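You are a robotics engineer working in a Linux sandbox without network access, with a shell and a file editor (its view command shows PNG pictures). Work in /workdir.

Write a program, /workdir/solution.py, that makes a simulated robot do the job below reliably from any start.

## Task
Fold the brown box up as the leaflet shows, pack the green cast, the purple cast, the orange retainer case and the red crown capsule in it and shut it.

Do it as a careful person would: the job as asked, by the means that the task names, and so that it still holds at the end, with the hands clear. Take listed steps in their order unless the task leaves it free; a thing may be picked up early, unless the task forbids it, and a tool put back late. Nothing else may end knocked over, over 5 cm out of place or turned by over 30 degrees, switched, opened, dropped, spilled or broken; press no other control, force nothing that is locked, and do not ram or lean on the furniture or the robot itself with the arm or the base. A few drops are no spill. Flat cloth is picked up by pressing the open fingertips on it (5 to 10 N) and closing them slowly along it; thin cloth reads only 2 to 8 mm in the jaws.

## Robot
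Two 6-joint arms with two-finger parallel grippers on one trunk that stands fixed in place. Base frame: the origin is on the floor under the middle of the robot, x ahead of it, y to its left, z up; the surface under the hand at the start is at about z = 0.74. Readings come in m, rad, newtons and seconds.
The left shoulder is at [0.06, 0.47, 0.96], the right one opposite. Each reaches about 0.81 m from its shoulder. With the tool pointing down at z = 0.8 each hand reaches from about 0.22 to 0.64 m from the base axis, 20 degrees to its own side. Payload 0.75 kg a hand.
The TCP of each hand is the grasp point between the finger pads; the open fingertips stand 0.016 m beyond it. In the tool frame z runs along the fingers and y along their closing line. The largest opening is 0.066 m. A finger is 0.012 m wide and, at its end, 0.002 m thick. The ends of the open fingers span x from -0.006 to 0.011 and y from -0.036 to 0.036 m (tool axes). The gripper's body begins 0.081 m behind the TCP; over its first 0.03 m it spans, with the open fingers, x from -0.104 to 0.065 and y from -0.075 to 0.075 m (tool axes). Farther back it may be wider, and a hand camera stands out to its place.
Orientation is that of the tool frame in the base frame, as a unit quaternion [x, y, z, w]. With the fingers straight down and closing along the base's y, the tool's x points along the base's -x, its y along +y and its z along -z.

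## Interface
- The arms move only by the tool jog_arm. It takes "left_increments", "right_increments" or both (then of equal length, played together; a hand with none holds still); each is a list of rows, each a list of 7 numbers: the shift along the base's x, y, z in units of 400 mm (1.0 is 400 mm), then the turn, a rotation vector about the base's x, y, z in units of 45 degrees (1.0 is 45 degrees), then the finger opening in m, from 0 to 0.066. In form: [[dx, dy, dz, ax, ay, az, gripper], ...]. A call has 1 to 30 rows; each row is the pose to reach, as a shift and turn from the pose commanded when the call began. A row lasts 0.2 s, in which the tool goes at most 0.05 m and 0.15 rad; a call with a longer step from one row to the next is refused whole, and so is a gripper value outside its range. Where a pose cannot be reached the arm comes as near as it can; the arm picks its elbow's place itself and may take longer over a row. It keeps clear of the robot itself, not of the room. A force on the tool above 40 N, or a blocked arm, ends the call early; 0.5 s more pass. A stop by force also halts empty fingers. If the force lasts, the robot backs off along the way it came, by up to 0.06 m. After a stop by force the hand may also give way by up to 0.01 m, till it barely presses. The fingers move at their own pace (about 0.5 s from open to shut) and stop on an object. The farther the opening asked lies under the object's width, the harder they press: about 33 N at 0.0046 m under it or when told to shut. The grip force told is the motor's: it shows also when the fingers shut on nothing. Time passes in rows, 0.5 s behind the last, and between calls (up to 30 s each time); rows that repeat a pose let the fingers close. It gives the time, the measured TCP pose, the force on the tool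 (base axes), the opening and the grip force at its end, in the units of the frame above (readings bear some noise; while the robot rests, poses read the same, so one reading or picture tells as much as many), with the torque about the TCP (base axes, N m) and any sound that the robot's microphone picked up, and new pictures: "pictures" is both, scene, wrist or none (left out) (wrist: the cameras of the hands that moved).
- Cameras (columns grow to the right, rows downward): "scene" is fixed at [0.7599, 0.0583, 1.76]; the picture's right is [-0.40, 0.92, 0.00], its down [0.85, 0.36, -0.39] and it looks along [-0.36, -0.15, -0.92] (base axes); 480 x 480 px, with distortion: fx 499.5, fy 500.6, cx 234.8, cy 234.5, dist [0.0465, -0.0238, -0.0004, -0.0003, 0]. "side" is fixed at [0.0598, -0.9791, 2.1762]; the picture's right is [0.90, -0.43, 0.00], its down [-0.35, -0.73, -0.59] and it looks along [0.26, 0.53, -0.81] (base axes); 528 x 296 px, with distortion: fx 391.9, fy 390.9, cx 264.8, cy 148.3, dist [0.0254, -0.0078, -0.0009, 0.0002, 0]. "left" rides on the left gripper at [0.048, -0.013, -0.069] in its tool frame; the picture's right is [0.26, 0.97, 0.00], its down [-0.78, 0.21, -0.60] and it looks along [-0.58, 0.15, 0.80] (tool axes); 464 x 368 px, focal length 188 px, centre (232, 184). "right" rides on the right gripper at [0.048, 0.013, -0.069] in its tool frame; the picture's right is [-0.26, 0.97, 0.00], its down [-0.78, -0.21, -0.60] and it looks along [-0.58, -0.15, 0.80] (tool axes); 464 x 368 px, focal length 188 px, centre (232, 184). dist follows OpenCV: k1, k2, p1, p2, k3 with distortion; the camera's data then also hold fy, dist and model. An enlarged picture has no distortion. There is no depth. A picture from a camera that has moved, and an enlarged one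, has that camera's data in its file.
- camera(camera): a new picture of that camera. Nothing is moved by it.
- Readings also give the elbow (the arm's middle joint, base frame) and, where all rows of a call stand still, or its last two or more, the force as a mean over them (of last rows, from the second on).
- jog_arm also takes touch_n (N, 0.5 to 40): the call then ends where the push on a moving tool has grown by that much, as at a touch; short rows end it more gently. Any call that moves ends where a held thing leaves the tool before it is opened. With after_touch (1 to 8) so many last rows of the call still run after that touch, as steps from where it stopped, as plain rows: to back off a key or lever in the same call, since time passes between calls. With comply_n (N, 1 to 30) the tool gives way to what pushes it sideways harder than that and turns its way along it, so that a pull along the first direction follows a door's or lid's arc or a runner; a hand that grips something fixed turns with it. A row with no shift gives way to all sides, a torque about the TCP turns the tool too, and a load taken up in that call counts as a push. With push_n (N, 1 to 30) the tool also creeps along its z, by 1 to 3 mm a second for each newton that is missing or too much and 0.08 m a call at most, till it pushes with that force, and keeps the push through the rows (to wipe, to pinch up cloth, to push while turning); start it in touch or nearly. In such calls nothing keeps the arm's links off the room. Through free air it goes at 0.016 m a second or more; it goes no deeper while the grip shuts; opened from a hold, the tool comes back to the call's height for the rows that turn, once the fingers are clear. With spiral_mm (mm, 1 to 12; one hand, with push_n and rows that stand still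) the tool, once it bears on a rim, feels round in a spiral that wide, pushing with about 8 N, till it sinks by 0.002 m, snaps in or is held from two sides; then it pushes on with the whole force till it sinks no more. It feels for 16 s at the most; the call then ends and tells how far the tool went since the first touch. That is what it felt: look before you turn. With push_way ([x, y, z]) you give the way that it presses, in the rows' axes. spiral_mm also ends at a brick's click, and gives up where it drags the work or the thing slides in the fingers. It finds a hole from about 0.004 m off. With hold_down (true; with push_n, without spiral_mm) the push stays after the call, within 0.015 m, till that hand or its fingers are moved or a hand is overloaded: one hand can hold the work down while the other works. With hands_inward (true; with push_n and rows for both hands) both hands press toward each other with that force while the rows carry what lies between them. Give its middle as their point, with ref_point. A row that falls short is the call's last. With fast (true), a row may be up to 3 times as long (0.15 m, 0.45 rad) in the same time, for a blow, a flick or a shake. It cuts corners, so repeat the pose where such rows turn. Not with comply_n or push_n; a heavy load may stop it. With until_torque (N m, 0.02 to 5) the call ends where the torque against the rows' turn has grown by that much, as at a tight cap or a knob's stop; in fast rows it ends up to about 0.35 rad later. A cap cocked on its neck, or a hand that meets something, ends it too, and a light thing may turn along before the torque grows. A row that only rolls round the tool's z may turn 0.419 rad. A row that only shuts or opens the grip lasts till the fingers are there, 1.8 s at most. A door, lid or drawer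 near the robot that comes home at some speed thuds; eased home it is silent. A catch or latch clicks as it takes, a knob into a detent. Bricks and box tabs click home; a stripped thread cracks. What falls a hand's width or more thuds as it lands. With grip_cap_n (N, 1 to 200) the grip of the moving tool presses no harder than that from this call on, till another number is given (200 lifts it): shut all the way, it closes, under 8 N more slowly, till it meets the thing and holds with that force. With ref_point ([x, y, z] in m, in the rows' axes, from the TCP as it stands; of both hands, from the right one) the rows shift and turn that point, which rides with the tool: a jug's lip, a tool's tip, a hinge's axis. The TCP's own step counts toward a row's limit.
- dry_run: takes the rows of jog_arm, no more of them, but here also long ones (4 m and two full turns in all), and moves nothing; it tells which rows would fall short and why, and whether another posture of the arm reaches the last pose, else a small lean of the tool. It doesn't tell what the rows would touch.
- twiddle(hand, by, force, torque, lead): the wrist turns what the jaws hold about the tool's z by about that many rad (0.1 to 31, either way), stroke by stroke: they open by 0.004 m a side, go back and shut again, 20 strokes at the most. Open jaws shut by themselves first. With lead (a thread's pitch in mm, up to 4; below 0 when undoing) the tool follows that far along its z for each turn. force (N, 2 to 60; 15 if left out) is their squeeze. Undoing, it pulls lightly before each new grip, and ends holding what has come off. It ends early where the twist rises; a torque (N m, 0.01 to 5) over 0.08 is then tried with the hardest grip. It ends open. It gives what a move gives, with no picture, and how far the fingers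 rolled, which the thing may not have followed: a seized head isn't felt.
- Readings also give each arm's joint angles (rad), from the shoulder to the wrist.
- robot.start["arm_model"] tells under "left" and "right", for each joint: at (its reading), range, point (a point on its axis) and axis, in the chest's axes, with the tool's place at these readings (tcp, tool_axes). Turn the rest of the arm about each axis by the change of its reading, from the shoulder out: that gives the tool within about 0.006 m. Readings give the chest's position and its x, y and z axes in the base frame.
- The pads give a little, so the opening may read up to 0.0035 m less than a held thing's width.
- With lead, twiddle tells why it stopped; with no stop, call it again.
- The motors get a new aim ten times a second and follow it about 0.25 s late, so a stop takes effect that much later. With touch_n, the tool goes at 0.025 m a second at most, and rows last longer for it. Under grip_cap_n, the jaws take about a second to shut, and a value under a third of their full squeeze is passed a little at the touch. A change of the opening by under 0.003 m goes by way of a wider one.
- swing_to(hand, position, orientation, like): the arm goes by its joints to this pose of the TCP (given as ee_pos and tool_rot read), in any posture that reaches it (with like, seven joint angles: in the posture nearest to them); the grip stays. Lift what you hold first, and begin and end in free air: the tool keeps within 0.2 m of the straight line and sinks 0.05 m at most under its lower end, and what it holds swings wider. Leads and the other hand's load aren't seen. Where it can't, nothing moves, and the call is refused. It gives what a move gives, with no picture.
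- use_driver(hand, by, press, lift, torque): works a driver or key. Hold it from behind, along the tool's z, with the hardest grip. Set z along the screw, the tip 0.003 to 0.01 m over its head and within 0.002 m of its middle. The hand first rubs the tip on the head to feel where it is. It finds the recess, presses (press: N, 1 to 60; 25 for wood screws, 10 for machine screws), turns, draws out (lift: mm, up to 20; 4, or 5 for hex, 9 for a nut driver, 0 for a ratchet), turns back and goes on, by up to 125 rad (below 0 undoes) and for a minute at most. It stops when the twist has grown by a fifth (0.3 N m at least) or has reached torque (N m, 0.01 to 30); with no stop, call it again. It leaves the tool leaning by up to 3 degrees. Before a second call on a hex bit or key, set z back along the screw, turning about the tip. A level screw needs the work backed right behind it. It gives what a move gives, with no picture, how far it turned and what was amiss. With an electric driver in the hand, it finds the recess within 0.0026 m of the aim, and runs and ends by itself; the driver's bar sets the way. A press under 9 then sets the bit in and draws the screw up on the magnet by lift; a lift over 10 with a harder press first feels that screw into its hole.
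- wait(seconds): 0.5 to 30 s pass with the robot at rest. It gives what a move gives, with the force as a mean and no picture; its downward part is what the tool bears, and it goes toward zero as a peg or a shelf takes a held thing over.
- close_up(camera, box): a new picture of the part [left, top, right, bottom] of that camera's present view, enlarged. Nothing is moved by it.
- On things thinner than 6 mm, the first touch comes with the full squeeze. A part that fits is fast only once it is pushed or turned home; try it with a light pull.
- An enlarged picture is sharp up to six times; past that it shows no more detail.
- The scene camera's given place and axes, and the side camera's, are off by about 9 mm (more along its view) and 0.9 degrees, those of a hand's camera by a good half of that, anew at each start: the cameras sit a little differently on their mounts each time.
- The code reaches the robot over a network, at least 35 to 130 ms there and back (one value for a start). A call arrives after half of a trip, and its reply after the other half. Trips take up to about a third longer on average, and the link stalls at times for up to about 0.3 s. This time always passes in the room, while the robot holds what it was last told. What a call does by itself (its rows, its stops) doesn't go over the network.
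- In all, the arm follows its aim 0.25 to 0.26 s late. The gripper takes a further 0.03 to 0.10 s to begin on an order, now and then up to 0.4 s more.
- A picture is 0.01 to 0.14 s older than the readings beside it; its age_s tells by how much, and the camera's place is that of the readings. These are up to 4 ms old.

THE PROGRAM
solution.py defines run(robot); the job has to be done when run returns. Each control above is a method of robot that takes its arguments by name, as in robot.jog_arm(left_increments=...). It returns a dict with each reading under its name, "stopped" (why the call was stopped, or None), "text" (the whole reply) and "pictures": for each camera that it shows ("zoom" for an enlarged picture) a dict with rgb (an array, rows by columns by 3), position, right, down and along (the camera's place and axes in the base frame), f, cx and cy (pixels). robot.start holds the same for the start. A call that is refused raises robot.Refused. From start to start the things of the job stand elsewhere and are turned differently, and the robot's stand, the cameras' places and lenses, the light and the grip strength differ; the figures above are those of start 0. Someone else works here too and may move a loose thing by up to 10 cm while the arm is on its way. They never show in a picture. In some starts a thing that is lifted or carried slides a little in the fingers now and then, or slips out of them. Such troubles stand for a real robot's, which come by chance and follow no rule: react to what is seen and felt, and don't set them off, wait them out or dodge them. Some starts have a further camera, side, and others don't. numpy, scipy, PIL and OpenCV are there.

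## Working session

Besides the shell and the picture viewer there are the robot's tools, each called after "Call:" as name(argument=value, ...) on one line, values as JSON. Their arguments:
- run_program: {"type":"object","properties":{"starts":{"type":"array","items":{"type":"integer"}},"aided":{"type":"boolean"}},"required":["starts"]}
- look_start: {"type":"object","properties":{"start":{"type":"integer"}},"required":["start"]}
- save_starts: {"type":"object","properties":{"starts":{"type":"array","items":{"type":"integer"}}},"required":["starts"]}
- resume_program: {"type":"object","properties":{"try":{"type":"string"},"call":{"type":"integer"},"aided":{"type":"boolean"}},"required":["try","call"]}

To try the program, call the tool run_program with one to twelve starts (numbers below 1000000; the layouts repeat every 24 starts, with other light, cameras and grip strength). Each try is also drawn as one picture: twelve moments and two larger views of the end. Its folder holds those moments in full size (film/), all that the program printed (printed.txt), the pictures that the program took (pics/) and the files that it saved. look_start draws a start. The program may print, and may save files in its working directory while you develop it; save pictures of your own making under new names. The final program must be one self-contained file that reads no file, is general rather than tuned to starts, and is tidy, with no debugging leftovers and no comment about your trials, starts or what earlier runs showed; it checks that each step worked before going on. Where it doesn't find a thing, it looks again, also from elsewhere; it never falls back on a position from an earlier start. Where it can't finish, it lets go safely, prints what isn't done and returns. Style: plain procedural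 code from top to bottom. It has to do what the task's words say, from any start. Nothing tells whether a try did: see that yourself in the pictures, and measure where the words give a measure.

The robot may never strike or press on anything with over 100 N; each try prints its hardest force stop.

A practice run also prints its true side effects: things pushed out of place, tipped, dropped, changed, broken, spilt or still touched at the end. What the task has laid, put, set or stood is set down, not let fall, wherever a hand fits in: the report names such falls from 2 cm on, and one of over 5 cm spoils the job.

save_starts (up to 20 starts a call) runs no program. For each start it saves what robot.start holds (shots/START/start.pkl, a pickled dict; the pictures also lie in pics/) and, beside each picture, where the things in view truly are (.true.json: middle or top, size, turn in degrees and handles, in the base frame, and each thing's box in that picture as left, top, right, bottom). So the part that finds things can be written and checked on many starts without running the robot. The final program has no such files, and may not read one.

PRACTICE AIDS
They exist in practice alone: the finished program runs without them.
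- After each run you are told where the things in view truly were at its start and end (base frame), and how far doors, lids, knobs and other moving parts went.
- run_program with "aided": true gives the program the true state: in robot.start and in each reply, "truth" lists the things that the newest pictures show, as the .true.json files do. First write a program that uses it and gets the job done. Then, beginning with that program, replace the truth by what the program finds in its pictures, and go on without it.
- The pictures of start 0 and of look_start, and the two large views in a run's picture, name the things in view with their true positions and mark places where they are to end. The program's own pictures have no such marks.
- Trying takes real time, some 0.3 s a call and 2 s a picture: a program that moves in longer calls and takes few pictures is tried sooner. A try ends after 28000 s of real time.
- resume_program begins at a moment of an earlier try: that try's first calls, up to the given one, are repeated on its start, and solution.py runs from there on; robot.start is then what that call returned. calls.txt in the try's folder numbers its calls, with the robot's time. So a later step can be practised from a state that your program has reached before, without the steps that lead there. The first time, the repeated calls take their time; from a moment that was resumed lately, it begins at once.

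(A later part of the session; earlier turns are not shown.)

```bash
cd /workdir && cat src/f_fold.py src/g_pack.py src/h_shut.py src/i_run.py
```

```text
# ---------------------------------------------------------------- folding

def crease_sides():
    """Hold the far side down, lift the blank by its near edge and twist the near side, so that both stay raised.

    The edge is lifted by the friction of one fingertip, which the gripper keeps pressed against it.
    """
    place_blank(max(0.375, now["edge"] + 0.115), 0.045, -25)
    spot = (0.112, 0.04, CARD)
    hold("right", spot, lean_for("right", spot), 18)
    hinge, axes = (np.array([0.0915, 0.066, CARD / 2]), -X, UP), ry(-12) @ aim(0, 0, -90)

    def pose(tilt, slope):
        return placed(on_arc(hinge, tilt, 0.183) + ry(slope - 90) @ UP * 0.025, ry(slope - 78) @ axes)

    catch_edge("left", hinge, 0.2282, axes)
    grip("left", 0.0, cap=4)
    angle, radius = polar(fingertip("left", -1), hinge)
    sweep("left", hinge, [(angle, radius, axes, 6, 0), (7, radius, axes, 6, 1), (40, radius, axes, 6, 2.5)])
    widths = np.linspace(opening("left"), 0, 6)
    follow({"left": between(where("left"), pose(39, 78), count=6)}, {"left": widths}, rest=1, grip_cap_n=200)
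    check_pinch("left")
    pause(6)
    follow({"left": [pose(*row) for row in spread([(39, 78), (20, 98)], 12)]})
    pause(3)
    check_pinch("left")
    follow({"left": [pose(*row) for row in spread([(20, 98), (19, 65)], 7)]})
    release("left")
    release("right")
    now["angles"].update({"far side": 18, "near side": 40})
    look()


def fold_side(sign):
    """Get a finger under a side and bend it far past upright, so that it springs back to upright."""
    name, (hand, helper) = SIDES[sign] + " side", HANDS[::-sign]
    place_blank(max(0.375, now["edge"] + 0.11), 0.045, -25)
    along = -0.055 if sign > 0 else 0.06
    hold(helper, (-0.01 * sign, -0.7 * along, CARD), aim(-90 * sign, 33, -90 * sign - 30), 22)
    lean = 12 + max(0, now["box"][0] - 0.375) * 300 * (sign > 0)
    low, high = (ry(tilt * sign) @ aim(90 * sign, lean, 90 * sign) for tilt in (20, 8))
    hinge, under = (np.array([0.0915 * sign, along, CARD / 2]), sign * X, UP), np.clip(now["angles"][name] - 14, 2, 25)
    travel(hand, finger_at(on_arc(hinge, under, 0.06) + 0.012 * UP, low, -1, OPEN), OPEN)
    bend(hand, hinge, [(under + 10, 0.064, low, 0, 0), (under, 0.056, low, 0, 0), (under, 0.038, low, 5, 0),
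                       (under + 16, 0.038, low, 6, 6), (48, 0.036, low, 3, 6), (75, 0.035, high, 0, 5),
                       (130, 0.035, high, 0, 5), (147, 0.035, high, 0, 9)])
    sweep(hand, hinge, [(142, 0.035, high, 0, 4), (76, 0.037, high, 0, 0), (68, 0.06, high, 0, 0)])
    now["angles"].update({name: 89, SIDES[sign] + " front ear": -22, SIDES[sign] + " back ear": -22})
    look()
    check(find_angle([overview(), inspect()], name, np.arange(0, 96, 5)) > 62, "the %s does not stand" % name)
    now["angles"][name] = 89


def fold_ear(sign, end):
    """Pinch an ear and twist it round into the box; end is -1 at the front and 1 at the back."""
    if end < 0:
        hand, name = "right", SIDES[sign] + " front ear"
        place_blank(max(0.385, now["edge"] + 0.075), 0.03, 0)
        hold("left", (0, 0.07, CARD), aim(-90, 40, 0), 16)
    else:
        hand, name = "left", SIDES[sign] + " back ear"
        place_box()
        hold_front_wall(-0.055 * sign)
    pivot = np.array([0.092 * sign, 0.0782 * end, 0.011])
    tilt = np.degrees(np.arcsin(np.clip((np.hypot(*(at(*pivot) - SHOULDER[hand])[:2]) - 0.57) / 0.216, 0, 0.15)))

    def pose(angle):
        return placed(pivot + rz(angle * sign * end) @ Y * 0.036 * end, aim(-50 * end, tilt, (angle - 90) * sign * end))

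    start = max(-12, now["angles"][name])
    pinch(hand, pose(start), 0.055)
    follow({hand: [pose(angle) for angle in np.arange(start + 5, 141, 5)]})
    pause(13)
    check_pinch(hand)
    follow({hand: [pose(angle) for angle in np.arange(133, 80, -7)]})
    release(hand)
    now["angles"][name] = 84


def raise_front_wall():
    """Lift the front edge and plough under it until the front wall stands against the ears."""
    hold("left", (0, 0.04, CARD), aim(-90, 42, 0), 24)
    low, high, hinge = aim(90, 20, 0), aim(90, 10, 0), (np.array([0, -0.0816, CARD / 2]), -Y, UP)
    angle, start = catch_edge("right", hinge, 0.0954, low)
    angle, radius = sweep("right", hinge, [(angle, start, low, 6, 0), (12, start, low, 6.5, 1.5)])
    sweep("right", hinge, [(angle, radius, low, 6, 2), (22, 0.091, low, 5, 3), (40, 0.089, low, 3, 3)])
    sweep("right", hinge, [(40, 0.089, low, 3, 3), (46, 0.06, low, 3, 4), (60, 0.042, low, 1, 5), (76, 0.04, high, 0, 4)])
    pause(4)
    sweep("right", hinge, [(76, 0.04, high, 0, 2), (60, 0.07, high, 0, 0), (52, 0.115, high, 0, 0)])
    picture = inspect(-0.05)
    check(find_angle([picture, overview()], "front wall", np.arange(0, 91, 4)) > 25, "the front wall stays down")


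def roll_inner_wall():
    """Push the inner wall over the ears and down, and pinch it against the front wall until its tabs click."""
    hold("left", (0, 0.04, CARD), aim(-90, 42, 0), 24)
    stages = [(np.array([0, y, z]) / 1000, aim(90, tilt, 0), width / 1000, np.array([0, onward, -down]))
              for y, z, tilt, width, onward, down in (
                  (-168, 52, 24, 0, 0, 0), (-120, 66, 24, 30, 0, 0), (-92, 88, 24, 56, 1, 0), (-75, 87, 24, 56, 6, 3),
                  (-61, 79, 24, 56, 4, 6), (-50, 64, 24, 56, 1, 7), (-48, 55, 22, 42, 0, 7), (-48, 44, 14, 39, 0, 10),
                  (-48, 30, 8, 38, 0, 9), (-51, 17, 2, 35, 0, 6), (-56, 11, 2, 30, 0, 3))]
    travel("right", placed(*stages[0][:2]), 0.0, 0.11)
    lead("right", stages)
    move("right", [placed((0, -0.078, 0.012), aim(90, 4, 0))], 0.003, width=0.0, rest=2)
    point, clicks = in_box(where("right")[0]), now["reply"]["text"].count("click")
    for force, tilt, cap in ((16, -5, 20), (22, 4, 20), (22, -5, 20), (28, 4, 26), (28, -5, 26), (28, 4, 14)):
        if clicks >= 2:
            break
        follow({"right": between(where("right"), placed(point, aim(90, tilt, 0)), count=4)},
               forces={"right": -force * UP}, rest=1, grip_cap_n=cap)
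        clicks += now["reply"]["text"].count("click")
    ease("right", -5 * UP)
    check(clicks, "the tabs do not click into their slots")
    now["angles"].update({"front wall": 90, "wall top": 85, "inner wall": 95, "far front ear": 90, "near front ear": 90})
    look()


def flap_pose(wall, lid, flap):
    return on_panel("flap", (0, 0.29), -Y, {"back wall": wall, "lid": lid, "flap": flap})


def raise_back_wall():
    """Tip the box to pinch the flap, and lead the lid up until the back wall stands against the ears."""
    place_box()
    hold_front_wall()
    wall, lid = (now["angles"].get(name, 0) for name in ("back wall", "lid"))
    if wall + lid < 20:
        tip_box([6, 12], 2)
        wall, lid = wall + 12, lid + 10
    pinch("left", flap_pose(wall, lid, 5), OPEN, 0.16)
    tip_box([6, -4], 10)
    path = [flap_pose(*row) for row in spread([(wall, lid, 5), (50, 6, -8), (90, 6, -12)], 12)]
    follow({"left": path}, forces={"left": np.array([-3 * axes[:, 2] for _, axes in path])})
    pause(10)
    check_pinch("left")
    follow({"left": [flap_pose(*row) for row in spread([(90, 6, -12), (46, 6, 0)], 12)]})
    release("left")
    tip_box([0], 14)
    now["angles"].update({"back wall": 41, "lid": 0})
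    look_at_lid()
    check(now["angles"]["back wall"] > 25, "the back wall stays down")


def look_at_lid():
    park("left")
    pictures = [overview()]
    find_angle(pictures, "back wall", np.arange(0, 92, 2))
    track(pictures, ("back wall",), (8, 4, 3))


def fold_wing(sign):
    """Pinch a wing from beyond the lid's edge and twist it far past square."""
    name = SIDES[sign] + " wing"
    hold_front_wall()
    look_at_lid()

    def pose(angle, wall):
        along = -Y - np.interp(angle, [30, 120], [0, 0.6]) * sign * X
        return on_panel(name, (0.109 * sign, 0.245), along, {name: angle, "back wall": wall})

    # The lid is led to a slope at which the wrist has room for the whole twist.
    start, slope = (now["angles"].get(name, 0), now["angles"]["back wall"]), 46 + 6 * sign
    pinch("left", pose(*start), OPEN, 0.26)
    follow({"left": [pose(*row) for row in spread([start, (start[0] / 2 + 77, slope), (155, slope)], 15)]})
    pause(12)
    check_pinch("left")
    follow({"left": [pose(*row) for row in spread([(155, slope), (92, slope - 2 * sign)], 9)]})
    release("left")
    now["angles"].update({name: 87, "lid": -3})


def fold_flap():
    """Pinch the flap and bend it past square."""
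    hold_front_wall()
    look_at_lid()
    wall, lid, flap = (now["angles"].get(name, 0) for name in ("back wall", "lid", "flap"))
    pinch("left", flap_pose(wall, lid, flap), OPEN, 0.26)
    follow({"left": [flap_pose(*row) for row in spread([(wall, lid, flap), (35, 8, 50), (25, 8, 100)], 13)]})
    pause(6)
    check_pinch("left")
    follow({"left": [flap_pose(*row) for row in spread([(25, 8, 100), (43, 5, 55)], 10)]})
    release("left")
    now["angles"].update({"back wall": 41, "lid": -2, "flap": 56})
    park("left")
    park("right")
    look_at_lid()


# ---------------------------------------------------------------- packing

# Where each thing goes in the box, clear of the room that the wings and the flap will need.
CELLS = {"green cast": (-0.038, 0.039), "purple cast": (0.038, 0.039),
         "orange retainer case": (-0.038, -0.027), "red crown capsule": (0.038, -0.027)}
GRIP_HEIGHT, CARRY_HEIGHT = 0.0115, 0.072


def thing_views():
    """Pictures of the tray and the box: from the hand where it is, from the scene camera, then from elsewhere."""
    yield take("right")
    park("right")
    yield close_view(np.array([0.42, -0.17, TABLE]), 0.3)
    for x, y, roll in ((0.42, -0.38, 90), (now["box"][0], now["box"][1] - 0.09, 90), (0.3, -0.25, 0), (0.5, -0.2, -130)):
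        travel("right", within_reach("right", (np.array([x, y, TABLE + 0.16]), aim(0, 0, roll))), OPEN, 0.16)
        yield take("right")


def search(name):
    """The place of a thing, from the first picture that shows it well, or else from the best one."""
    best = None, np.inf
    for picture in thing_views():
        best = min(best, find_thing(name, picture), key=lambda found: found[1])
        if best[1] < 0.0013:
            break
    check(best[1] < 0.003, "the %s is not to be seen" % name)
    return best[0]


def is_packed(name, place):
    points = next(iter(THINGS[name].values()))[0] @ rz(np.degrees(place[2])).T + [place[0], place[1], FLOOR]
    x, y, _ = np.array([in_box(point) for point in points]).T
    near_cell = np.linalg.norm(in_box(np.r_[place[:2], FLOOR])[:2] - CELLS[name]) < 0.016
    return near_cell and np.abs(x).max() < 0.082 and -0.063 < y.min() and y.max() < 0.08


def grasp_pose(place, tilt):
    """The fingers close along the thing's x axis, and the hand leans across it, away from the shoulder."""
    reach = place[:2] - SHOULDER["right"][:2]
    lowest = np.degrees(np.arctan2(reach[1], reach[0])) - 65
    roll = (np.degrees(place[2]) + 90 - lowest) % 180 + lowest
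    return np.r_[place[:2], TABLE + GRIP_HEIGHT], aim(roll, tilt, roll)


def pick(name, place, tilt):
    """Look at the thing from close by until it lies under the hand, and take it; gives the hand's pose."""
    for _ in range(4):
        if name == "red crown capsule":
            place[2] = (place[2] + np.pi / 4) % (np.pi / 2) - np.pi / 4
        pose = grasp_pose(place, tilt)
        if np.linalg.norm(where("right")[0] - backed(pose, 0.06)[0]) < 0.008 \
                and np.linalg.norm(turn_between(where("right")[1], pose[1])) < 0.15:
            break
        travel("right", backed(pose, 0.06), OPEN, 0.085)
        pause(0.5)
        place, misfit = find_thing(name, take("right"))
        check(misfit < 0.0035, "the %s is no longer where it was" % name)
    move("right", [backed(pose, 0.035)], 0.008)
    move("right", [pose], 0.008)
    check(grip("right", 0.0, cap=22) > 0.018, "the fingers have missed the %s" % name)
    return where("right")


def carry(name, poses, step, force=None):
    unhindered = move("right", poses, step, force=force)
    if not unhindered:
        pause(2)
    check(opening("right") > 0.018, "the %s has slipped from the fingers" % name)
    check(unhindered, "the %s has met something on its way" % name)


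def over(pose):
    return raised(pose, TABLE + CARRY_HEIGHT - pose[0][2])


def set_down(name, pose):
    carry(name, [over(pose), raised(pose, 0.012)], 0.01)
    carry(name, [raised(pose, -0.001)], 0.004, -4 * UP)
    grip("right", min(OPEN, opening("right") + 0.012))
    move("right", [backed(where("right"), 0.09)], 0.012)
    grip("right", OPEN)


def pack(name):
    """Bring a thing to its cell; if the box is gone meanwhile, put the thing back."""
    look()
    place_box()
    place = search(name)
    tilt = 10 + max(0, now["box"][0] - 0.385) * 280
    source = pick(name, place, tilt)
    cell = (*CELLS[name], source[0][2] - TABLE), aim(90, tilt, 90)
    try:
        carry(name, [over(source)], 0.012)
        carry(name, [over(placed(*cell))], 0.02)
        refine()
        set_down(name, placed(*cell))
    except Trouble:
        if opening("right") > 0.018:
            set_down(name, source)
        raise
    check(is_packed(name, search(name)), "the %s does not lie in its place" % name)


# ---------------------------------------------------------------- shutting

def outside_of(name, along, wall, lid, flap=0):
    """A point on the outer face of the lid or its flap, this far from its crease, in box axes."""
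    origin, axes = panel_poses(angles={"back wall": wall, "lid": lid, "flap": flap})[name]
    return in_box(origin + axes @ [0, PANELS[name]["pivot"][1] + along, 0])


def lid_finger(wall, lid, along, tilt):
    """The left hand's pose with its front finger on the lid; the other finger comes to lie behind the back wall."""
    return finger_at(outside_of("lid", along, wall, lid), aim(-90, tilt, 0), -1, OPEN)


def flap_finger(lid, flap, along):
    """The right hand's pose with its shut fingers on the outside of the flap."""
    return placed(outside_of("flap", along, 91, lid, flap) - 0.0014 * Y, aim(90, 45, 0))


def shut_lid():
    """Bring the lid over with the left hand, steer the flap behind the front wall with the right, and press it home."""
    look()
    look_at_lid()
    wall, lid, ahead = min(53, now["angles"]["back wall"]), min(8, now["angles"]["lid"]), box_pose()[1] @ Y
    hold("right", (0, -0.0785, 0.047), aim(90, 50, 0), 20)
    start = lid_finger(wall - 8, lid, 0.14, 52)
    travel("left", backed(start, 0.05), OPEN, 0.22)
    move("left", [start], 0.015)
    stages = [(wall - 8, lid, 0.14, 52), (65, 8, 0.135, 48), (91, 14, 0.125, 44), (91, 30, 0.095, 40),
              (91, 42, 0.07, 36), (91, 55, 0.052, 33), (91, 67, 0.05, 31)]
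    follow({"left": [lid_finger(*row) for row in spread(stages, 7)]})
    follow({"left": [lid_finger(91, 67, along, 31) for along in (0.053, 0.056, 0.059, 0.06)]},
           forces={"left": -3 * UP - 3 * ahead})
    now["angles"].update({"back wall": 91, "lid": 67})
    ease("right", -3 * UP)
    now["right"]["press"] = 0
    move("right", [backed(where("right"), 0.04), backed(flap_finger(67, 40, 0.022), 0.02)], 0.012)
    track([overview()], ("lid", "flap"), (8, 4, 3))
    follow({"right": [flap_finger(*row) for row in spread([(67, 40, 0.022), (67, 80, 0.02), (68, 108, 0.018)], 5)]},
           forces={"right": ahead * np.linspace(0, 7, 10)[:, None]})
    for stages in ([(68, 108, 31), (75, 110, 25)], [(75, 110, 25), (81, 110, 20)]):
        rows = spread(stages, 4)
        follow({"right": [flap_finger(lid, flap, 0.016) for lid, flap, tilt in rows],
                "left": [lid_finger(91, lid, 0.061, tilt) for lid, flap, tilt in rows]},
               forces={"right": 7 * ahead - 2 * UP, "left": -6 * UP - 5 * ahead})
    move("right", [raised(backed(where("right"), 0.02), 0.01)], 0.008)
    axes = aim(90, 8, 0)
    move("right", [placed((0, -0.085, 0.09), aim(90, 35, 0)), placed((0, -0.067, 0.085), axes)], 0.012, width=0.024)
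    move("right", [placed((0, -0.067, 0.05), axes)], 0.004, force=-10 * UP)
    now["right"]["press"] = 10
    pause(12)
    flush = in_box(where("right")[0])[2] < 0.058
    move("left", [backed(where("left"), 0.05)], 0.012)
    now["angles"].update({"back wall": 90, "lid": 90, "flap": 90})
    for hand in HANDS:
        park(hand)
    pictures = [overview(), inspect()]
    track(pictures, (), (10, 5, 3))
    lid = find_angle(pictures, "lid", np.arange(30, 96, 3))
    if lid < 55:
        now["angles"].update({"back wall": 53, "lid": 48, "flap": 65})
    check(flush and lid > 82, "the lid does not stay shut")


# ---------------------------------------------------------------- the job

def job():
    """The steps in their order: what each does, and the call that does it."""
    steps = [("find the blank", survey), ("crease the sides", crease_sides),
             ("fold up the far side", fold_side, 1), ("fold up the near side", fold_side, -1),
             ("turn in the far front ear", fold_ear, 1, -1), ("turn in the near front ear", fold_ear, -1, -1),
             ("raise the front wall", raise_front_wall), ("roll the inner wall over", roll_inner_wall),
             ("turn in the far back ear", fold_ear, 1, 1), ("turn in the near back ear", fold_ear, -1, 1),
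             ("raise the back wall", raise_back_wall),
             ("fold the far wing", fold_wing, 1), ("fold the near wing", fold_wing, -1), ("fold the flap", fold_flap)]
    return steps + [("pack the " + name, pack, name) for name in CELLS] + [("shut the lid", shut_lid)]


def do(title, step, *arguments):
    """Do a step; where its checks fail, let go, look again and repeat it. Tells whether it is done."""
    for attempt in range(5):
        try:
            if attempt:
                look()
            step(*arguments)
            return True
        except (Trouble, now["robot"].Refused) as trouble:
            print("Trying to %s: %s." % (title, trouble))
    return False


def run(robot):
    begin(robot)
    steps = job()
    while steps and do(*steps[0]):
        steps.pop(0)
    for hand in HANDS:
        try:
            park(hand)
        except (Trouble, robot.Refused) as trouble:
            print("The %s hand is not parked: %s." % (hand, trouble))
    print("Not done: %s." % ", ".join(step[0] for step in steps) if steps else "The box is packed and shut.")
```

```bash
cd /workdir && cat src/c_see.py src/c_things.py; cat mk.sh; cat tmp/e.py; ls dev runs | tail -80
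```

```text
# ---------------------------------------------------------------- pictures

def given_pose(picture):
    axes = np.stack([picture["right"], picture["down"], picture["along"]], 1)
    return np.array(picture["position"], float), Rotation.from_matrix(axes).as_matrix()


def take(camera, box=None):
    """A new picture, with what is needed to tell where it was taken from."""
    robot = now["robot"]
    reply = robot.close_up(camera=camera, box=box) if box else robot.camera(camera=camera)
    picture = dict(reply["pictures"]["zoom" if box else camera], camera=camera)
    picture["smooth"] = cv2.GaussianBlur(picture["rgb"].astype("f4"), (0, 0), 0.7)
    if camera in HANDS:
        point, axes = read_pose(camera)
        lens, lens_axes = given_pose(picture)
        nominal = now[camera]["lens"]
        axes = lens_axes @ nominal[1].T
        picture["joints"] = inverse(camera, (lens - axes @ nominal[0], axes))
    return picture


def camera_pose(picture, offset=None, mount=None):
    """Where the camera truly was, by the calibration."""
    camera = picture["camera"]
    mount = now[camera]["mount"] if mount is None else mount
    if camera not in HANDS:
        point, axes = given_pose(picture)
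        return point + mount[:3], turn(mount[3:]) @ axes
    offset = now[camera]["offset"] if offset is None else offset
    point, axes = forward(camera, picture["joints"] + offset)
    lens, lens_axes = now[camera]["lens"]
    return point + axes @ (lens + mount[:3]), axes @ turn(mount[3:]) @ lens_axes


def project(picture, pose, points):
    """Pixels and depths of points."""
    d = (np.atleast_2d(points) - pose[0]) @ pose[1]
    x, y = (d[:, :2] / np.maximum(d[:, 2:], 1e-3)).T
    if picture.get("dist") is not None:
        k = picture["dist"]
        r = np.minimum(x * x + y * y, 1.0)
        gain = 1 + k[0] * r + k[1] * r * r + k[4] * r ** 3
        x, y = (x * gain + 2 * k[2] * x * y + k[3] * (r + 2 * x * x),
                y * gain + 2 * k[3] * x * y + k[2] * (r + 2 * y * y))
    pixels = np.c_[picture["cx"] + picture["f"] * x, picture["cy"] + picture.get("fy", picture["f"]) * y]
    return pixels, d[:, 2]


def colours_at(picture, pixels):
    pixels = np.clip(pixels, -1e4, 1e4).astype("f4")
    return cv2.remap(picture["smooth"], pixels[..., 0], pixels[..., 1], cv2.INTER_LINEAR)


def from_above(picture, xs, ys, z):
    """The picture as a map of the level z; rows run along x and columns along y."""
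    x, y = np.meshgrid(xs, ys, indexing="ij")
    pixels, depth = project(picture, camera_pose(picture), np.c_[x.ravel(), y.ravel(), np.full(x.size, z)])
    pixels[depth < 0.02] = -10
    return colours_at(picture, pixels.reshape(*x.shape, 2))


def redness(colours):
    return np.log((colours[..., 0] + 4) / (colours[..., 2] + 4))


def outline(picture, pose, poses):
    """The edge samples that stand against the background in a picture: numbers, pixels, outward ways."""
    points, tangents = edge_points(poses), edge_points(poses, "tangents")
    height, width = picture["rgb"].shape[:2]
    pixels, depth = project(picture, pose, points)
    numbers = np.nonzero((depth > 0.03) & (pixels > 4).all(1) & (pixels < [width - 5, height - 5]).all(1))[0]
    points, tangents, pixels = points[numbers], tangents[numbers], pixels[numbers]
    aside = np.cross(points - pose[0], tangents)
    aside *= (depth[numbers] / picture["f"] / (np.linalg.norm(aside, axis=1) + 1e-9))[:, None]
    free = [cast_rays(poses, pose[0], points + shift * aside)[1] < 0 for shift in (0.02, -0.02, 5, -5)]
    good = (free[0] & free[2] & ~free[1]) | (free[1] & free[3] & ~free[0])
    along = project(picture, pose, points + 1e-3 * tangents)[0] - pixels
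    across = np.c_[-along[:, 1], along[:, 0]] / (np.linalg.norm(along, axis=1, keepdims=True) + 1e-12)
    across *= np.sign(((project(picture, pose, points + aside)[0] - pixels) * across).sum(1) * (free[0] - 0.5))[:, None]
    return numbers[good], pixels[good], across[good]


def find_edges(picture, pose, poses, reach):
    """Look across the expected outline, reach pixels either way, for the step from card to table."""
    numbers, pixels, across = outline(picture, pose, poses)
    if not len(numbers):
        return numbers, pixels, across
    steps, k = np.arange(-reach - 4, reach + 4.01, 0.5), 8
    line, along = pixels[:, None] + across[:, None] * steps[:, None], across[:, None, ::-1] * [1, -1]
    profile = sum(colours_at(picture, line + shift * along) for shift in (-1, 0, 1)) / 3
    red, blue, bright = redness(profile), profile[..., 2], profile[..., 0]
    valid = (bright[:, :-2 * k] > 45) & (bright[:, 2 * k:] > 70) & (red[:, :-2 * k] - red[:, 2 * k:] > 0.12)
    rise = blue[:, k + 1:1 - k] - blue[:, k - 1:-k - 1]
    best = np.where(valid, rise, 0).argmax(1)
    rows = np.arange(len(best))
    good = valid[rows, best] & (rise[rows, best] > 4) & (best > 0) & (best < rise.shape[1] - 1)
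    best = np.clip(best, 1, rise.shape[1] - 2)
    a, b, c = (rise[rows, best + i] for i in (-1, 0, 1))
    shift = steps[k:-k][best] + 0.5 * np.clip(0.5 * (a - c) / (a - 2 * b + c - 1e-6), -1, 1)
    return numbers[good], (pixels + across * shift[:, None])[good], across[good]


def edge_errors(picture, pose, points, edges):
    numbers, pixels, across = edges
    return ((project(picture, pose, points[numbers])[0] - pixels) * across).sum(1)


def match_box(picture, guess, span):
    """Search the table for the box's outline, turned by up to span degrees from a guess; gives match and place."""
    cell, eye = 0.004, camera_pose(picture)[0]
    xs, ys = np.arange(-0.05, 0.9, cell), np.arange(-0.6, 0.65, cell)
    colours = from_above(picture, xs, ys, TABLE)
    bright = colours[..., 0] > 0.3 * np.percentile(colours[..., 0], 97)
    table = np.median(redness(colours)[colours[..., 2] > np.percentile(colours[..., 2], 93)])
    brown = (np.clip((redness(colours) - table - 0.15) / 0.15, 0, 1) * bright).astype("f4")
    best, half = (-1, None), 90
    for yaw in guess[2] + np.radians(np.arange(-span, span + 1, 3.0)):
        shape = np.zeros((2 * half + 1, 2 * half + 1), "f4")
        for name, (origin, axes) in panel_poses((*guess[:2], yaw)).items():
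            corners = PANELS[name]["corners"] @ axes[:, :2].T + origin
            corners += (corners - eye) * (corners[:, 2:] - TABLE) / (eye[2] - corners[:, 2:])
            corners = (corners[:, :2] - guess[:2]) / cell + half
            cv2.fillPoly(shape, [np.round(corners[:, ::-1] * 16).astype("i4")], 1, shift=4)
        weights = 2 * shape - cv2.dilate(shape, np.ones((11, 11)))
        score = cv2.filter2D(brown, -1, weights / shape.sum(), borderType=cv2.BORDER_CONSTANT)
        i, j = np.unravel_index(score.argmax(), score.shape)
        if score[i, j] > best[0]:
            best = (score[i, j], np.array([xs[i], ys[j], yaw]))
    return best


def fingertip_corners(hand):
    """The two corners of the open fingers that the hand's camera sees best, in the tool's axes."""
    return np.array([[0.006, side * 0.033, -0.0015] for side in (-1, 1)])


def fingertip_views(hand, plain):
    """An enlarged picture of each fingertip."""
    expected = project(plain, now[hand]["lens"], fingertip_corners(hand))[0]
    return [take(hand, [int(u - 44), int(v - 36), int(u + 44), int(v + 36)]) for u, v in expected]


def find_fingertips(hand, plain, views):
    """Pixels of the fingertip corners; the fingers are what is dark in all the views."""
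    found = []
    for pictures, inward in zip(zip(*views), (1, -1)):
        red = np.max([picture["smooth"][..., 0] for picture in pictures], 0)
        dark = red < 0.5 * (np.percentile(red, 8) + np.percentile(red, 80))
        _, labels, stats, _ = cv2.connectedComponentsWithStats(dark.astype("u1"))
        rows, columns = np.nonzero(labels == 1 + stats[1:, cv2.CC_STAT_AREA].argmax())
        i = np.argmax(inward * (0.8 if (inward > 0) == (hand == "left") else 0.25) * columns - rows)
        ray = np.array([columns[i] - pictures[0]["cx"], rows[i] - pictures[0]["cy"]]) / pictures[0]["f"]
        found.append(ray * plain["f"] + [plain["cx"], plain["cy"]])
    return plain, np.array(found)


def calibrate(pictures, tips, reaches):
    """Fit the blank's place, the joints' offsets and the cameras' mounts to pictures of the flat blank."""
    cameras = sorted({picture["camera"] for picture in pictures})
    spread = np.concatenate([[0.05, 0.05, 0.1]] + [
        [0.02, 0.012, 0.012, 0.05, 0.03, 0.03] + [0.004] * 3 + [0.007] * 3 if camera in HANDS
        else [1e-4] * 6 + [0.008] * 3 + [0.012] * 3 for camera in cameras])
    x = np.concatenate([now["box"]] + [np.r_[now[c]["offset"], now[c]["mount"]] for c in cameras])
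    usual = np.r_[now["box"], np.zeros(len(x) - 3)]

    def pose_of(picture, x):
        part = x[3 + 12 * cameras.index(picture["camera"]):]
        return camera_pose(picture, part[:6], part[6:12])

    def errors(x, edges):
        points = edge_points(panel_poses(x[:3]))
        result = [edge_errors(picture, pose_of(picture, x), points, found) for picture, found in zip(pictures, edges)]
        for hand, (picture, pixels) in tips.items():
            mount, (lens, lens_axes) = x[9 + 12 * cameras.index(hand):], now[hand]["lens"]
            seen = project(picture, (lens + mount[:3], turn(mount[3:6]) @ lens_axes), fingertip_corners(hand))[0]
            result += [(seen - pixels).ravel() / 2] * 40
        return np.concatenate(result + [(x - usual) / spread * 0.3] * 20)

    for reach in reaches:
        edges = [find_edges(picture, pose_of(picture, x), panel_poses(x[:3]), reach) for picture in pictures]
        fit = least_squares(errors, x, loss="cauchy", f_scale=reach / 4, x_scale=spread, args=(edges,), max_nfev=12)
        x = fit.x
    now["box"] = x[:3].copy()
    for i, camera in enumerate(cameras):
        now[camera]["offset"], now[camera]["mount"] = x[3 + 12 * i:9 + 12 * i], x[9 + 12 * i:15 + 12 * i]
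    counts = [len(found[0]) for found in edges]
    return [(np.abs(part) < 1.2).sum() for part in np.split(fit.fun, np.cumsum(counts))[:-1]]


def track(pictures, loose=(), reaches=(14, 8, 4, 3)):
    """Fit the box's place and the angles of the loose panels to pictures; gives the edge samples that agree."""
    cameras = [camera_pose(picture) for picture in pictures]
    x = usual = np.r_[now["box"], [now["angles"].get(name, 0) for name in loose]]
    spread = np.array([0.01, 0.01, 0.05] + [15] * len(loose))

    def errors(x, edges):
        points = edge_points(panel_poses(x[:3], dict(zip(loose, x[3:]))))
        return np.concatenate([edge_errors(picture, pose, points, found)
                               for picture, pose, found in zip(pictures, cameras, edges)] + [(x - usual) / spread])

    for reach in reaches:
        poses = panel_poses(x[:3], dict(zip(loose, x[3:])))
        edges = [find_edges(picture, pose, poses, reach) for picture, pose in zip(pictures, cameras)]
        fit = least_squares(errors, x, loss="cauchy", f_scale=reach / 3, x_scale=spread, args=(edges,), max_nfev=10)
        x = fit.x
    now["box"] = x[:3].copy()
    now["angles"].update(zip(loose, x[3:]))
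    owners = np.concatenate([[name] * len(panel["points"]) for name, panel in PANELS.items()])
    owners = owners[np.concatenate([found[0] for found in edges])][np.abs(fit.fun[:-len(x)]) < 1.5]
    return {name: int((owners == name).sum()) for name in PANELS}


def find_angle(pictures, name, candidates):
    """Try angles of one hinge and keep the one whose outline agrees best with the pictures."""
    scores = np.zeros(len(candidates))
    for picture in pictures:
        pose = camera_pose(picture)
        for i, angle in enumerate(candidates):
            poses = panel_poses(angles={name: angle})
            edges = find_edges(picture, pose, poses, 4)
            scores[i] += np.exp(-(edge_errors(picture, pose, edge_points(poses), edges) / 3) ** 2).sum()
    now["angles"][name] = float(candidates[scores.argmax()])
    return now["angles"][name]


def close_view(middle, radius):
    """An enlarged picture of a place from the scene camera."""
    plain = now["scene"]["picture"]
    pixels, depth = project(plain, camera_pose(plain), middle)
    size = plain["rgb"].shape[1::-1]
    half = int(min(radius * plain["f"] / depth[0], min(size) / 2))
    u, v = np.clip(pixels[0], half, np.array(size) - half).astype(int)
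    return take("scene", [int(u - half), int(v - half), int(u + half), int(v + half)])


def overview():
    return close_view(at(0, 0.07, 0), 0.27)


# ---------------------------------------------------------------- the things to pack
# A thing's x axis is the line along which the fingers close on it. A shape is a set of
# points, each with the way it has to face to be seen (zero if any way will do).

FLOOR = TABLE + 0.004


def shape(*layers):
    """Points from half outlines in millimetres, each given with its heights."""
    points = [(x, y * side, z) for half, heights in layers for x, y in half for z in heights for side in (-1, 1)]
    return np.array(points) / 1000, np.zeros((len(points), 3))


CAST = [(27.5, 20.5), (17.5, 31), (-10, 27), (-24, 14), (-27.5, 0)], (0, 11.5)
ARCH = [(24, 24), (19, 27), (8, 26), (-6, 20), (-16, 12), (-22, 3)]
CASE = [(24, 25), (21, 28), (2, 27.5), (-9, 24.5), (-18, 17), (-23, 8), (-25, 0)], (1, 25)
LABEL = shape(([(19.7, 19.7), (-19.7, 19.7)], (22,)))
WALL = shape(([(20, 19)], (0, 21)))[0]
WALLS = (np.vstack([WALL @ rz(a).T for a in range(0, 360, 90)]),
         np.repeat([rz(a)[:, 0] for a in range(0, 360, 90)], len(WALL), 0))

# The colours and shapes by which each thing is known.
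THINGS = {"green cast": {"green": shape(CAST, (ARCH, (24,)))},
          "purple cast": {"purple": shape(CAST)},
          "orange retainer case": {"orange": shape(CASE), "glossy orange": shape(CASE)},
          "red crown capsule": {"white": LABEL, "shaded white": LABEL, "red": WALLS}}


def colour_mask(picture, colour):
    """The pixels of one colour, judged against the table's white."""
    levels = np.log(picture["smooth"] + 4)
    darkest = levels.min(2)
    levels -= np.median(levels[darkest > np.percentile(darkest, 88)], 0)
    red, blue, bright = levels[..., 0] - levels[..., 1], levels[..., 2] - levels[..., 1], levels.max(2)
    pale = (red > -0.05) & (red < 0.13) & (np.abs(blue - 0.03) < 0.13)
    masks = {"green": (red + blue < -0.16) & (red < -0.07) & (blue < 0.02) & (red > -0.33) & (bright > -1.7),
             "purple": (blue + 0.6 * red > 0.22) & (red > -0.1) & (blue > 0.12 + 0.35 * red) & (bright > -1.9),
             "orange": ((red - blue > 0.8) | (red > 0.36)) & (blue < -0.2) & (bright > -1.3),
             "glossy orange": (red > 0.17) & (blue < -0.2) & ((red - blue > 0.7) | (red > 0.33) | (bright > -0.08)) & (bright > -1.5),
             "red": (red > 0.4) & (blue > -0.12), "white": pale & (bright > -0.25), "shaded white": pale & (bright > -0.55)}
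    return cv2.morphologyEx(masks[colour].astype("u1"), cv2.MORPH_OPEN, np.ones((3, 3)))


def fit_shape(picture, pixels, points, normals):
    """The place (x, y, yaw) at which a shape best fills a patch of pixels, and the misfit in metres."""
    pose = camera_pose(picture)
    ways = np.array([rz(a)[:2, 0] for a in range(0, 360, 12)]).T
    extent = (pixels @ ways).max(0) + 0.5
    ray = pose[1] @ np.r_[(pixels.mean(0) - [picture["cx"], picture["cy"]]) / picture["f"], 1]
    depth = (FLOOR + 0.015 - pose[0][2]) / min(ray[2], -0.01)
    middle = (pose[0] + depth * ray)[:2]
    if np.abs(middle - [0.42, -0.1]).max() > 0.38:
        return None, np.inf

    def errors(place):
        axes = rz(np.degrees(place[2]))
        moved = points @ axes.T + [place[0], place[1], FLOOR]
        facing = ((pose[0] - moved) * (normals @ axes.T)).sum(1)
        seen = project(picture, pose, moved[facing >= min(0, facing.max())])[0]
        return ((seen @ ways).max(0) - extent) * depth / picture["f"] * 1000

    starts = sorted((np.r_[middle, yaw] for yaw in np.radians(np.arange(0, 360, 30))), key=lambda x: np.abs(errors(x)).mean())
    if np.abs(errors(starts[0])).mean() > 20:
        return None, np.inf
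    fit = min((least_squares(errors, x, loss="soft_l1", x_scale=[0.001, 0.001, 0.04], max_nfev=12) for x in starts),
              key=lambda fit: fit.cost)
    return fit.x, np.abs(fit.fun).mean() / 1000


def find_thing(name, picture):
    """The best place for a thing in a picture, and the misfit."""
    best = None, np.inf
    tooth = int(0.01 * picture["f"] / (camera_pose(picture)[0][2] - FLOOR))
    for colour, (points, normals) in THINGS[name].items():
        mask = colour_mask(picture, colour)
        joined = cv2.dilate(mask, np.ones((tooth, tooth))) if colour == "purple" else mask
        count, labels, stats, _ = cv2.connectedComponentsWithStats(joined)
        for label in 1 + np.argsort(-stats[1:, cv2.CC_STAT_AREA])[:6]:
            patch = (labels == label).astype("u1")
            rim = cv2.findContours(patch, cv2.RETR_EXTERNAL, cv2.CHAIN_APPROX_SIMPLE)[0][0]
            least = max(25, (0.4 if colour == "red" else 0.75) * cv2.contourArea(cv2.convexHull(rim)))
            if least < cv2.contourArea(rim) < mask.size / 6:
                hull = cv2.convexHull(cv2.findNonZero(mask * patch))[:, 0].astype(float)
                best = min(best, fit_shape(picture, hull, points, normals), key=lambda found: found[1])
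        if best[1] < 0.001:
            break
    return best
#!/bin/bash
# usage: mk.sh exp.py [state.pkl ...]
cd /workdir; e=$1; shift; cat src/*.py dev/dev.py dev/check.py dev/trace.py > solution.py
echo "BLOBS=[" >> solution.py; for f in "$@"; do echo "'$(base64 -w0 $f)'," >> solution.py; done; echo "]" >> solution.py
cat $e dev/tail.py >> solution.py; python3 -m py_compile solution.py
CHECK[0]=False
017_start1
018_start1
019_start21
019_start22
019_start3
020_start3
021_start3
022_start3
023_start3
024_start3
025_start3
026_start3
027_start3
028_start3
029_start21
029_start22
029_start3
029_start8
030_start21
030_start22
030_start3
030_start8
031_start3
032_start3
033_start3
034_start3
035_start3
036_start3
037_start3
038_start3
039_start1
039_start12
039_start17
039_start22
039_start5
039_start8
040_start1
041_start0
041_start1
041_start12
041_start17
041_start22
041_start5
042_start0
042_start12
042_start14
042_start17
042_start2
042_start22
042_start5
042_start7
043_start0
044_start0
045_start5
046_start1
046_start10
046_start11
046_start13
046_start16
046_start19
046_start4
046_start6
047_start10
047_start13
047_start18
047_start20
047_start23
047_start4
048_start24
048_start25
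048_start26
048_start27
048_start29
048_start31
048_start32
048_start33
048_start36
048_start38
048_start39
048_start45
```

```bash
cd /workdir && ls runs/047_start4 runs/048_start39 && cat runs/047_start4/printed.txt | tail -20; grep -n -i "slip\|Trying" runs/047_start4/log.txt runs/048_*/log.txt | head -50; cat dev/dev.py | head -80; cat dev/trace.py; cat dev/tail.py
```

```text
runs/047_start4:
calls.txt
film
film.png
log.txt
pics
printed.txt
solution.py
state_01.pkl
state_02.pkl
state_03.pkl
state_04.pkl
state_05.pkl
state_06.pkl
state_07.pkl
state_08.pkl
state_09.pkl
state_10.pkl
state_11.pkl
state_12.pkl
state_13.pkl
state_14.pkl
state_15.pkl
state_16.pkl
state_17.pkl
state_18.pkl
state_19.pkl

runs/048_start39:
calls.txt
film
film.png
log.txt
pics
printed.txt
solution.py
state_01.pkl
state_02.pkl
state_03.pkl
state_04.pkl
state_05.pkl
state_06.pkl
state_07.pkl
state_08.pkl
state_09.pkl
state_10.pkl
state_11.pkl
state_12.pkl
state_13.pkl
state_14.pkl
state_15.pkl
state_16.pkl
state_17.pkl
state_18.pkl
state_19.pkl
runs/047_start4/log.txt:12:Trying to crease the sides: the left hand has no hold of the card.
runs/047_start4/log.txt:18:Trying to crease the sides: the left hand has no hold of the card.
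runs/047_start4/log.txt:162:Trying to pack the purple cast: the purple cast has slipped from the fingers.
runs/047_start4/log.txt:228:Trying to shut the lid: the lid does not stay shut.
runs/047_start4/log.txt:242:Trying to shut the lid: the lid does not stay shut.
runs/048_start24/log.txt:12:Trying to crease the sides: the left hand has no hold of the card.
runs/048_start25/log.txt:11:Trying to crease the sides: the left hand has no hold of the card.
runs/048_start26/log.txt:12:Trying to crease the sides: the left hand has no hold of the card.
runs/048_start27/log.txt:11:Trying to crease the sides: the left hand has no hold of the card.
runs/048_start29/log.txt:11:Trying to crease the sides: the left hand has no hold of the card.
runs/048_start31/log.txt:12:Trying to crease the sides: the left hand has no hold of the card.
runs/048_start32/log.txt:11:Trying to crease the sides: the left hand has no hold of the card.
runs/048_start33/log.txt:11:Trying to crease the sides: the left hand has no hold of the card.
runs/048_start36/log.txt:12:Trying to crease the sides: the left hand has no hold of the card.
runs/048_start38/log.txt:14:Trying to crease the sides: the left hand has no hold of the card.
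runs/048_start38/log.txt:178:Trying to pack the orange retainer case: a pose is out of the right hand's reach.
runs/048_start38/log.txt:189:Trying to pack the orange retainer case: a pose is out of the right hand's reach.
runs/048_start38/log.txt:200:Trying to pack the orange retainer case: a pose is out of the right hand's reach.
runs/048_start38/log.txt:211:Trying to pack the orange retainer case: a pose is out of the right hand's reach.
runs/048_start38/log.txt:222:Trying to pack the orange retainer case: a pose is out of the right hand's reach.
runs/048_start39/log.txt:11:Trying to crease the sides: the left hand has no hold of the card.
runs/048_start39/log.txt:187:Trying to pack the red crown capsule: the fingers have missed the red crown capsule.
runs/048_start45/log.txt:14:Trying to crease the sides: the left hand has no hold of the card.
runs/048_start45/log.txt:165:Trying to pack the purple cast: the purple cast does not lie in its place.
runs/048_start45/log.txt:184:Trying to pack the purple cast: the purple cast does not lie in its place.
runs/048_start45/log.txt:195:Trying to pack the purple cast: a pose is out of the right hand's reach.
runs/048_start45/log.txt:206:Trying to pack the purple cast: a pose is out of the right hand's reach.


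import pickle, time
np.set_printoptions(suppress=True,precision=4,linewidth=170,legacy='1.25')
_send=send
def send(orders,grips,**o):
    ok=_send(orders,grips,**o);r=now['reply']
    for l in r['text'].split('\n'):
        if not l.startswith(('t:','left_','right_','stops so far','chest','left joints','right joints')): print('   >>',l[:250])
    return ok
def inbox(p):
    o,a=box_pose();return a.T@(p-o)
def mm(v): return (np.array(v)*1000).round(1)
def finger(h,side=0):
    p,R=where(h);return p+R[:,1]*side*now['reply'][h+'_gripper_width']/2
NAMES={'left':'near','right':'far'}
def short(n):
    w=[NAMES.get(x,x) for x in n.split()[2:]]
    return ' '.join(w).replace('lid wing','wing').replace('lid flap','flap')
HIDE=[]
def truth(c=(0,0.07,0),radius=0.27,quiet=False,use=False):
    plain=now['scene']['picture'];px,d=project(plain,camera_pose(plain),at(*c));half=int(min(radius*plain['f']/d[0],240))
    u,v=np.clip(px[0],half,480-half)
    r=now['robot'].close_up(camera='scene',box=[int(u-half),int(v-half),int(u+half),int(v+half)])
    T={t['name']:t for t in r.get('truth',[])};b=T.get('brown box')
    A={short(n):t['now'] for n,t in T.items() if 'now' in t}
    if use: now['angles'].update(A)
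    if not quiet: print('      T',b and (b['centre'],b['yaw'],b['tilt']),' '.join('%s=%.0f'%(''.join(w[0] for w in n.split()) if ' ' in n else n,a) for n,a in A.items() if abs(a)>1.5 and not any(k in n for k in HIDE)))
    return A
def show(pic,name):
    im=pic['rgb'][...,::-1].copy();im=cv2.resize(im,None,fx=2,fy=2,interpolation=cv2.INTER_CUBIC);pose=camera_pose(pic);P=panel_poses();pts=edge_points(P)
    vis=cast_rays(P,pose[0],pts)[0]>0.999;px,d=project(pic,pose,pts[vis])
    for u,v in px[d>0.02]:
        if abs(u)<2000 and abs(v)<2000: cv2.circle(im,(int(2*u+1),int(2*v+1)),1,(255,0,0),-1)
    for u,v in find_edges(pic,pose,P,3)[1]: cv2.circle(im,(int(2*u+1),int(2*v+1)),1,(0,255,0),-1)
    cv2.imwrite(name+'.png',im)
def state():
    S={k:({a:b for a,b in v.items() if a!='picture'} if isinstance(v,dict) else v) for k,v in now.items() if k not in('robot','reply')}
    S['scene']['picture']={k:(v[...,:0] if k=='rgb' else v) for k,v in now['scene']['picture'].items() if k!='smooth'}
    return S
def mark(name):
    r=now['robot'].wait(seconds=0.5);S=state();S['at']=np.r_[r['left_ee_pos'],r['right_ee_pos'],r['t']]
    pickle.dump(S,open(f'state_{name}.pkl','wb'));print('MARK',name,'t',r['t'])
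def restore(robot):
    import base64
    r=robot.start;at_=np.r_[r['left_ee_pos'],r['right_ee_pos'],r['t']]
    S=min((pickle.loads(base64.b64decode(b)) for b in BLOBS),key=lambda S:np.abs((S['at']-at_)*([1]*6+[0.001])).sum())
    now.update(S);now.update(robot=robot,reply=robot.start)
def bx(R): return box_pose()[1]@R
def fp(P,R,side,w=OPEN): return (P-side*R[:,1]*w/2,R)
def rd(h,way=-1):
    r=now['reply'];F=box_pose()[1].T@np.array(r[h+'_force'])
    return 'tip%s w%.1f F%s'%(mm(fingertip(h,way)),opening(h)*1000,F.round().astype(int))

DEPTH=[0];TRUTH=[True];LAST={}
def tline(full=False):
    if not TRUTH[0]: return ''
    plain=now['scene']['picture'];px,d=project(plain,camera_pose(plain),at(0,0.02,0));half=int(min(0.33*plain['f']/d[0],240));u,v=np.clip(px[0],half,480-half)
    r=now['robot'].close_up(camera='scene',box=[int(u-half),int(v-half),int(u+half),int(v+half)])
    T={t['name']:t for t in r.get('truth',[])};b=T.get('brown box');out=[]
    if b: out.append('d(%.0f %.0f %.1f)'%(*(np.array(b['centre'][:2])-now['box'][:2])*1000,b['yaw']-np.degrees(now['box'][2]))+(' tilt%.0f'%b['tilt'] if b['tilt']>1 else ''))
    for n,t in T.items():
        if 'now' in t:
            n=short(n);a=t['now']
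            if abs(a-LAST.get(n,0))>(0.6 if full and abs(a)>3 else 2.5): out.append('%s=%.0f'%(''.join(w[0] for w in n.split()) if ' ' in n else n,a));LAST[n]=a
        elif n in THINGS:
            c=np.array(t['centre'])
            if n in LAST and np.linalg.norm(c-LAST[n])>0.003: out.append('%s@%s y%.0f t%.0f'%(n[:3],mm(in_box(c)).round().astype(int),t['yaw'],t.get('tilt',0)))
            if n not in LAST or np.linalg.norm(c-LAST[n])>0.003: LAST[n]=c
    return ' '.join(out)
def fmt(x):
    if isinstance(x,dict): return '' if 'rgb' in x else 'n=%d'%sum(x.values())
    if isinstance(x,(tuple,list,np.ndarray)): return '('+' '.join(fmt(y) for y in x)+')'
    if isinstance(x,(float,np.floating)): return '%.1f'%(x*1000) if abs(x)<0.6 else '%.2f'%x if abs(x)<4 else '%.0f'%x
    return '' if x is None else str(x)
def trace(name,tr=True,extra=None):
    f=globals()[name]
    def g(*a,**k):
        r=f(*a,**k)
        print('  ',name,*[x for x in a if isinstance(x,str)],fmt(r),extra(*a,**k) if extra else '',tline() if tr else '')
        return r
    globals()[name]=g
def hand_state(h,*a,**k): return 'w%.1f'%(opening(h)*1000)
for n in ('sweep','catch_edge','pinch'): trace(n,n!='catch_edge',hand_state)
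for n in ('bend','lead','refine','set_down','pick'): trace(n)
trace('look',True,lambda:fmt(now['box']))
trace('calibrate',False,lambda *a:str([(np.degrees(now[h]['mount'][3:]).round(1).tolist(),mm(now[h]['mount'][:3]).round().tolist()) for h in HANDS]));trace('grip',False);trace('find_angle',False);trace('find_thing',False);trace('match_box',False) if 0 else 0
trace('check_pinch',True,hand_state)
_track=track
def track(p,loose=(),*a):
    r=_track(p,loose,*a)
    if loose or sum(r.values())<120: print('   track',sum(r.values()),{n:(round(now['angles'][n]),r[n]) for n in loose})
    return r
_match=match_box
def match_box(*a):
    r=_match(*a)
    if r[0]<0.88: print('   match %.2f'%r[0])
    return r
_do=do
def do(title,step,*a):
    print('##',title);r=_do(title,step,*a);print('  =>',r,tline(True))
    if r: mark('%02d'%([s[0] for s in job()].index(title)+1))
    return r
_pause=pause
def pause(t):
    _pause(t)
    if t==12 and now['right']['grip']==0.024: print('   pressed',rd('right'),mm(in_box(where('right')[0])),tline(True))
_run=run
def run(robot):
    import sys,builtins
    log=open('log.txt','w');_p=builtins.print
    def p(*a,**k):
        a=[np.round(x,4) if isinstance(x,(float,tuple)) and not isinstance(x,str) and all(isinstance(y,float) for y in (x if isinstance(x,tuple) else [x])) else x for x in a]
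        _p(*a,file=log,**k);log.flush()
    globals()['print']=p
    try: _run(robot)
    except Trouble as e: _p('TROUBLE',e);p('TROUBLE',e)
```

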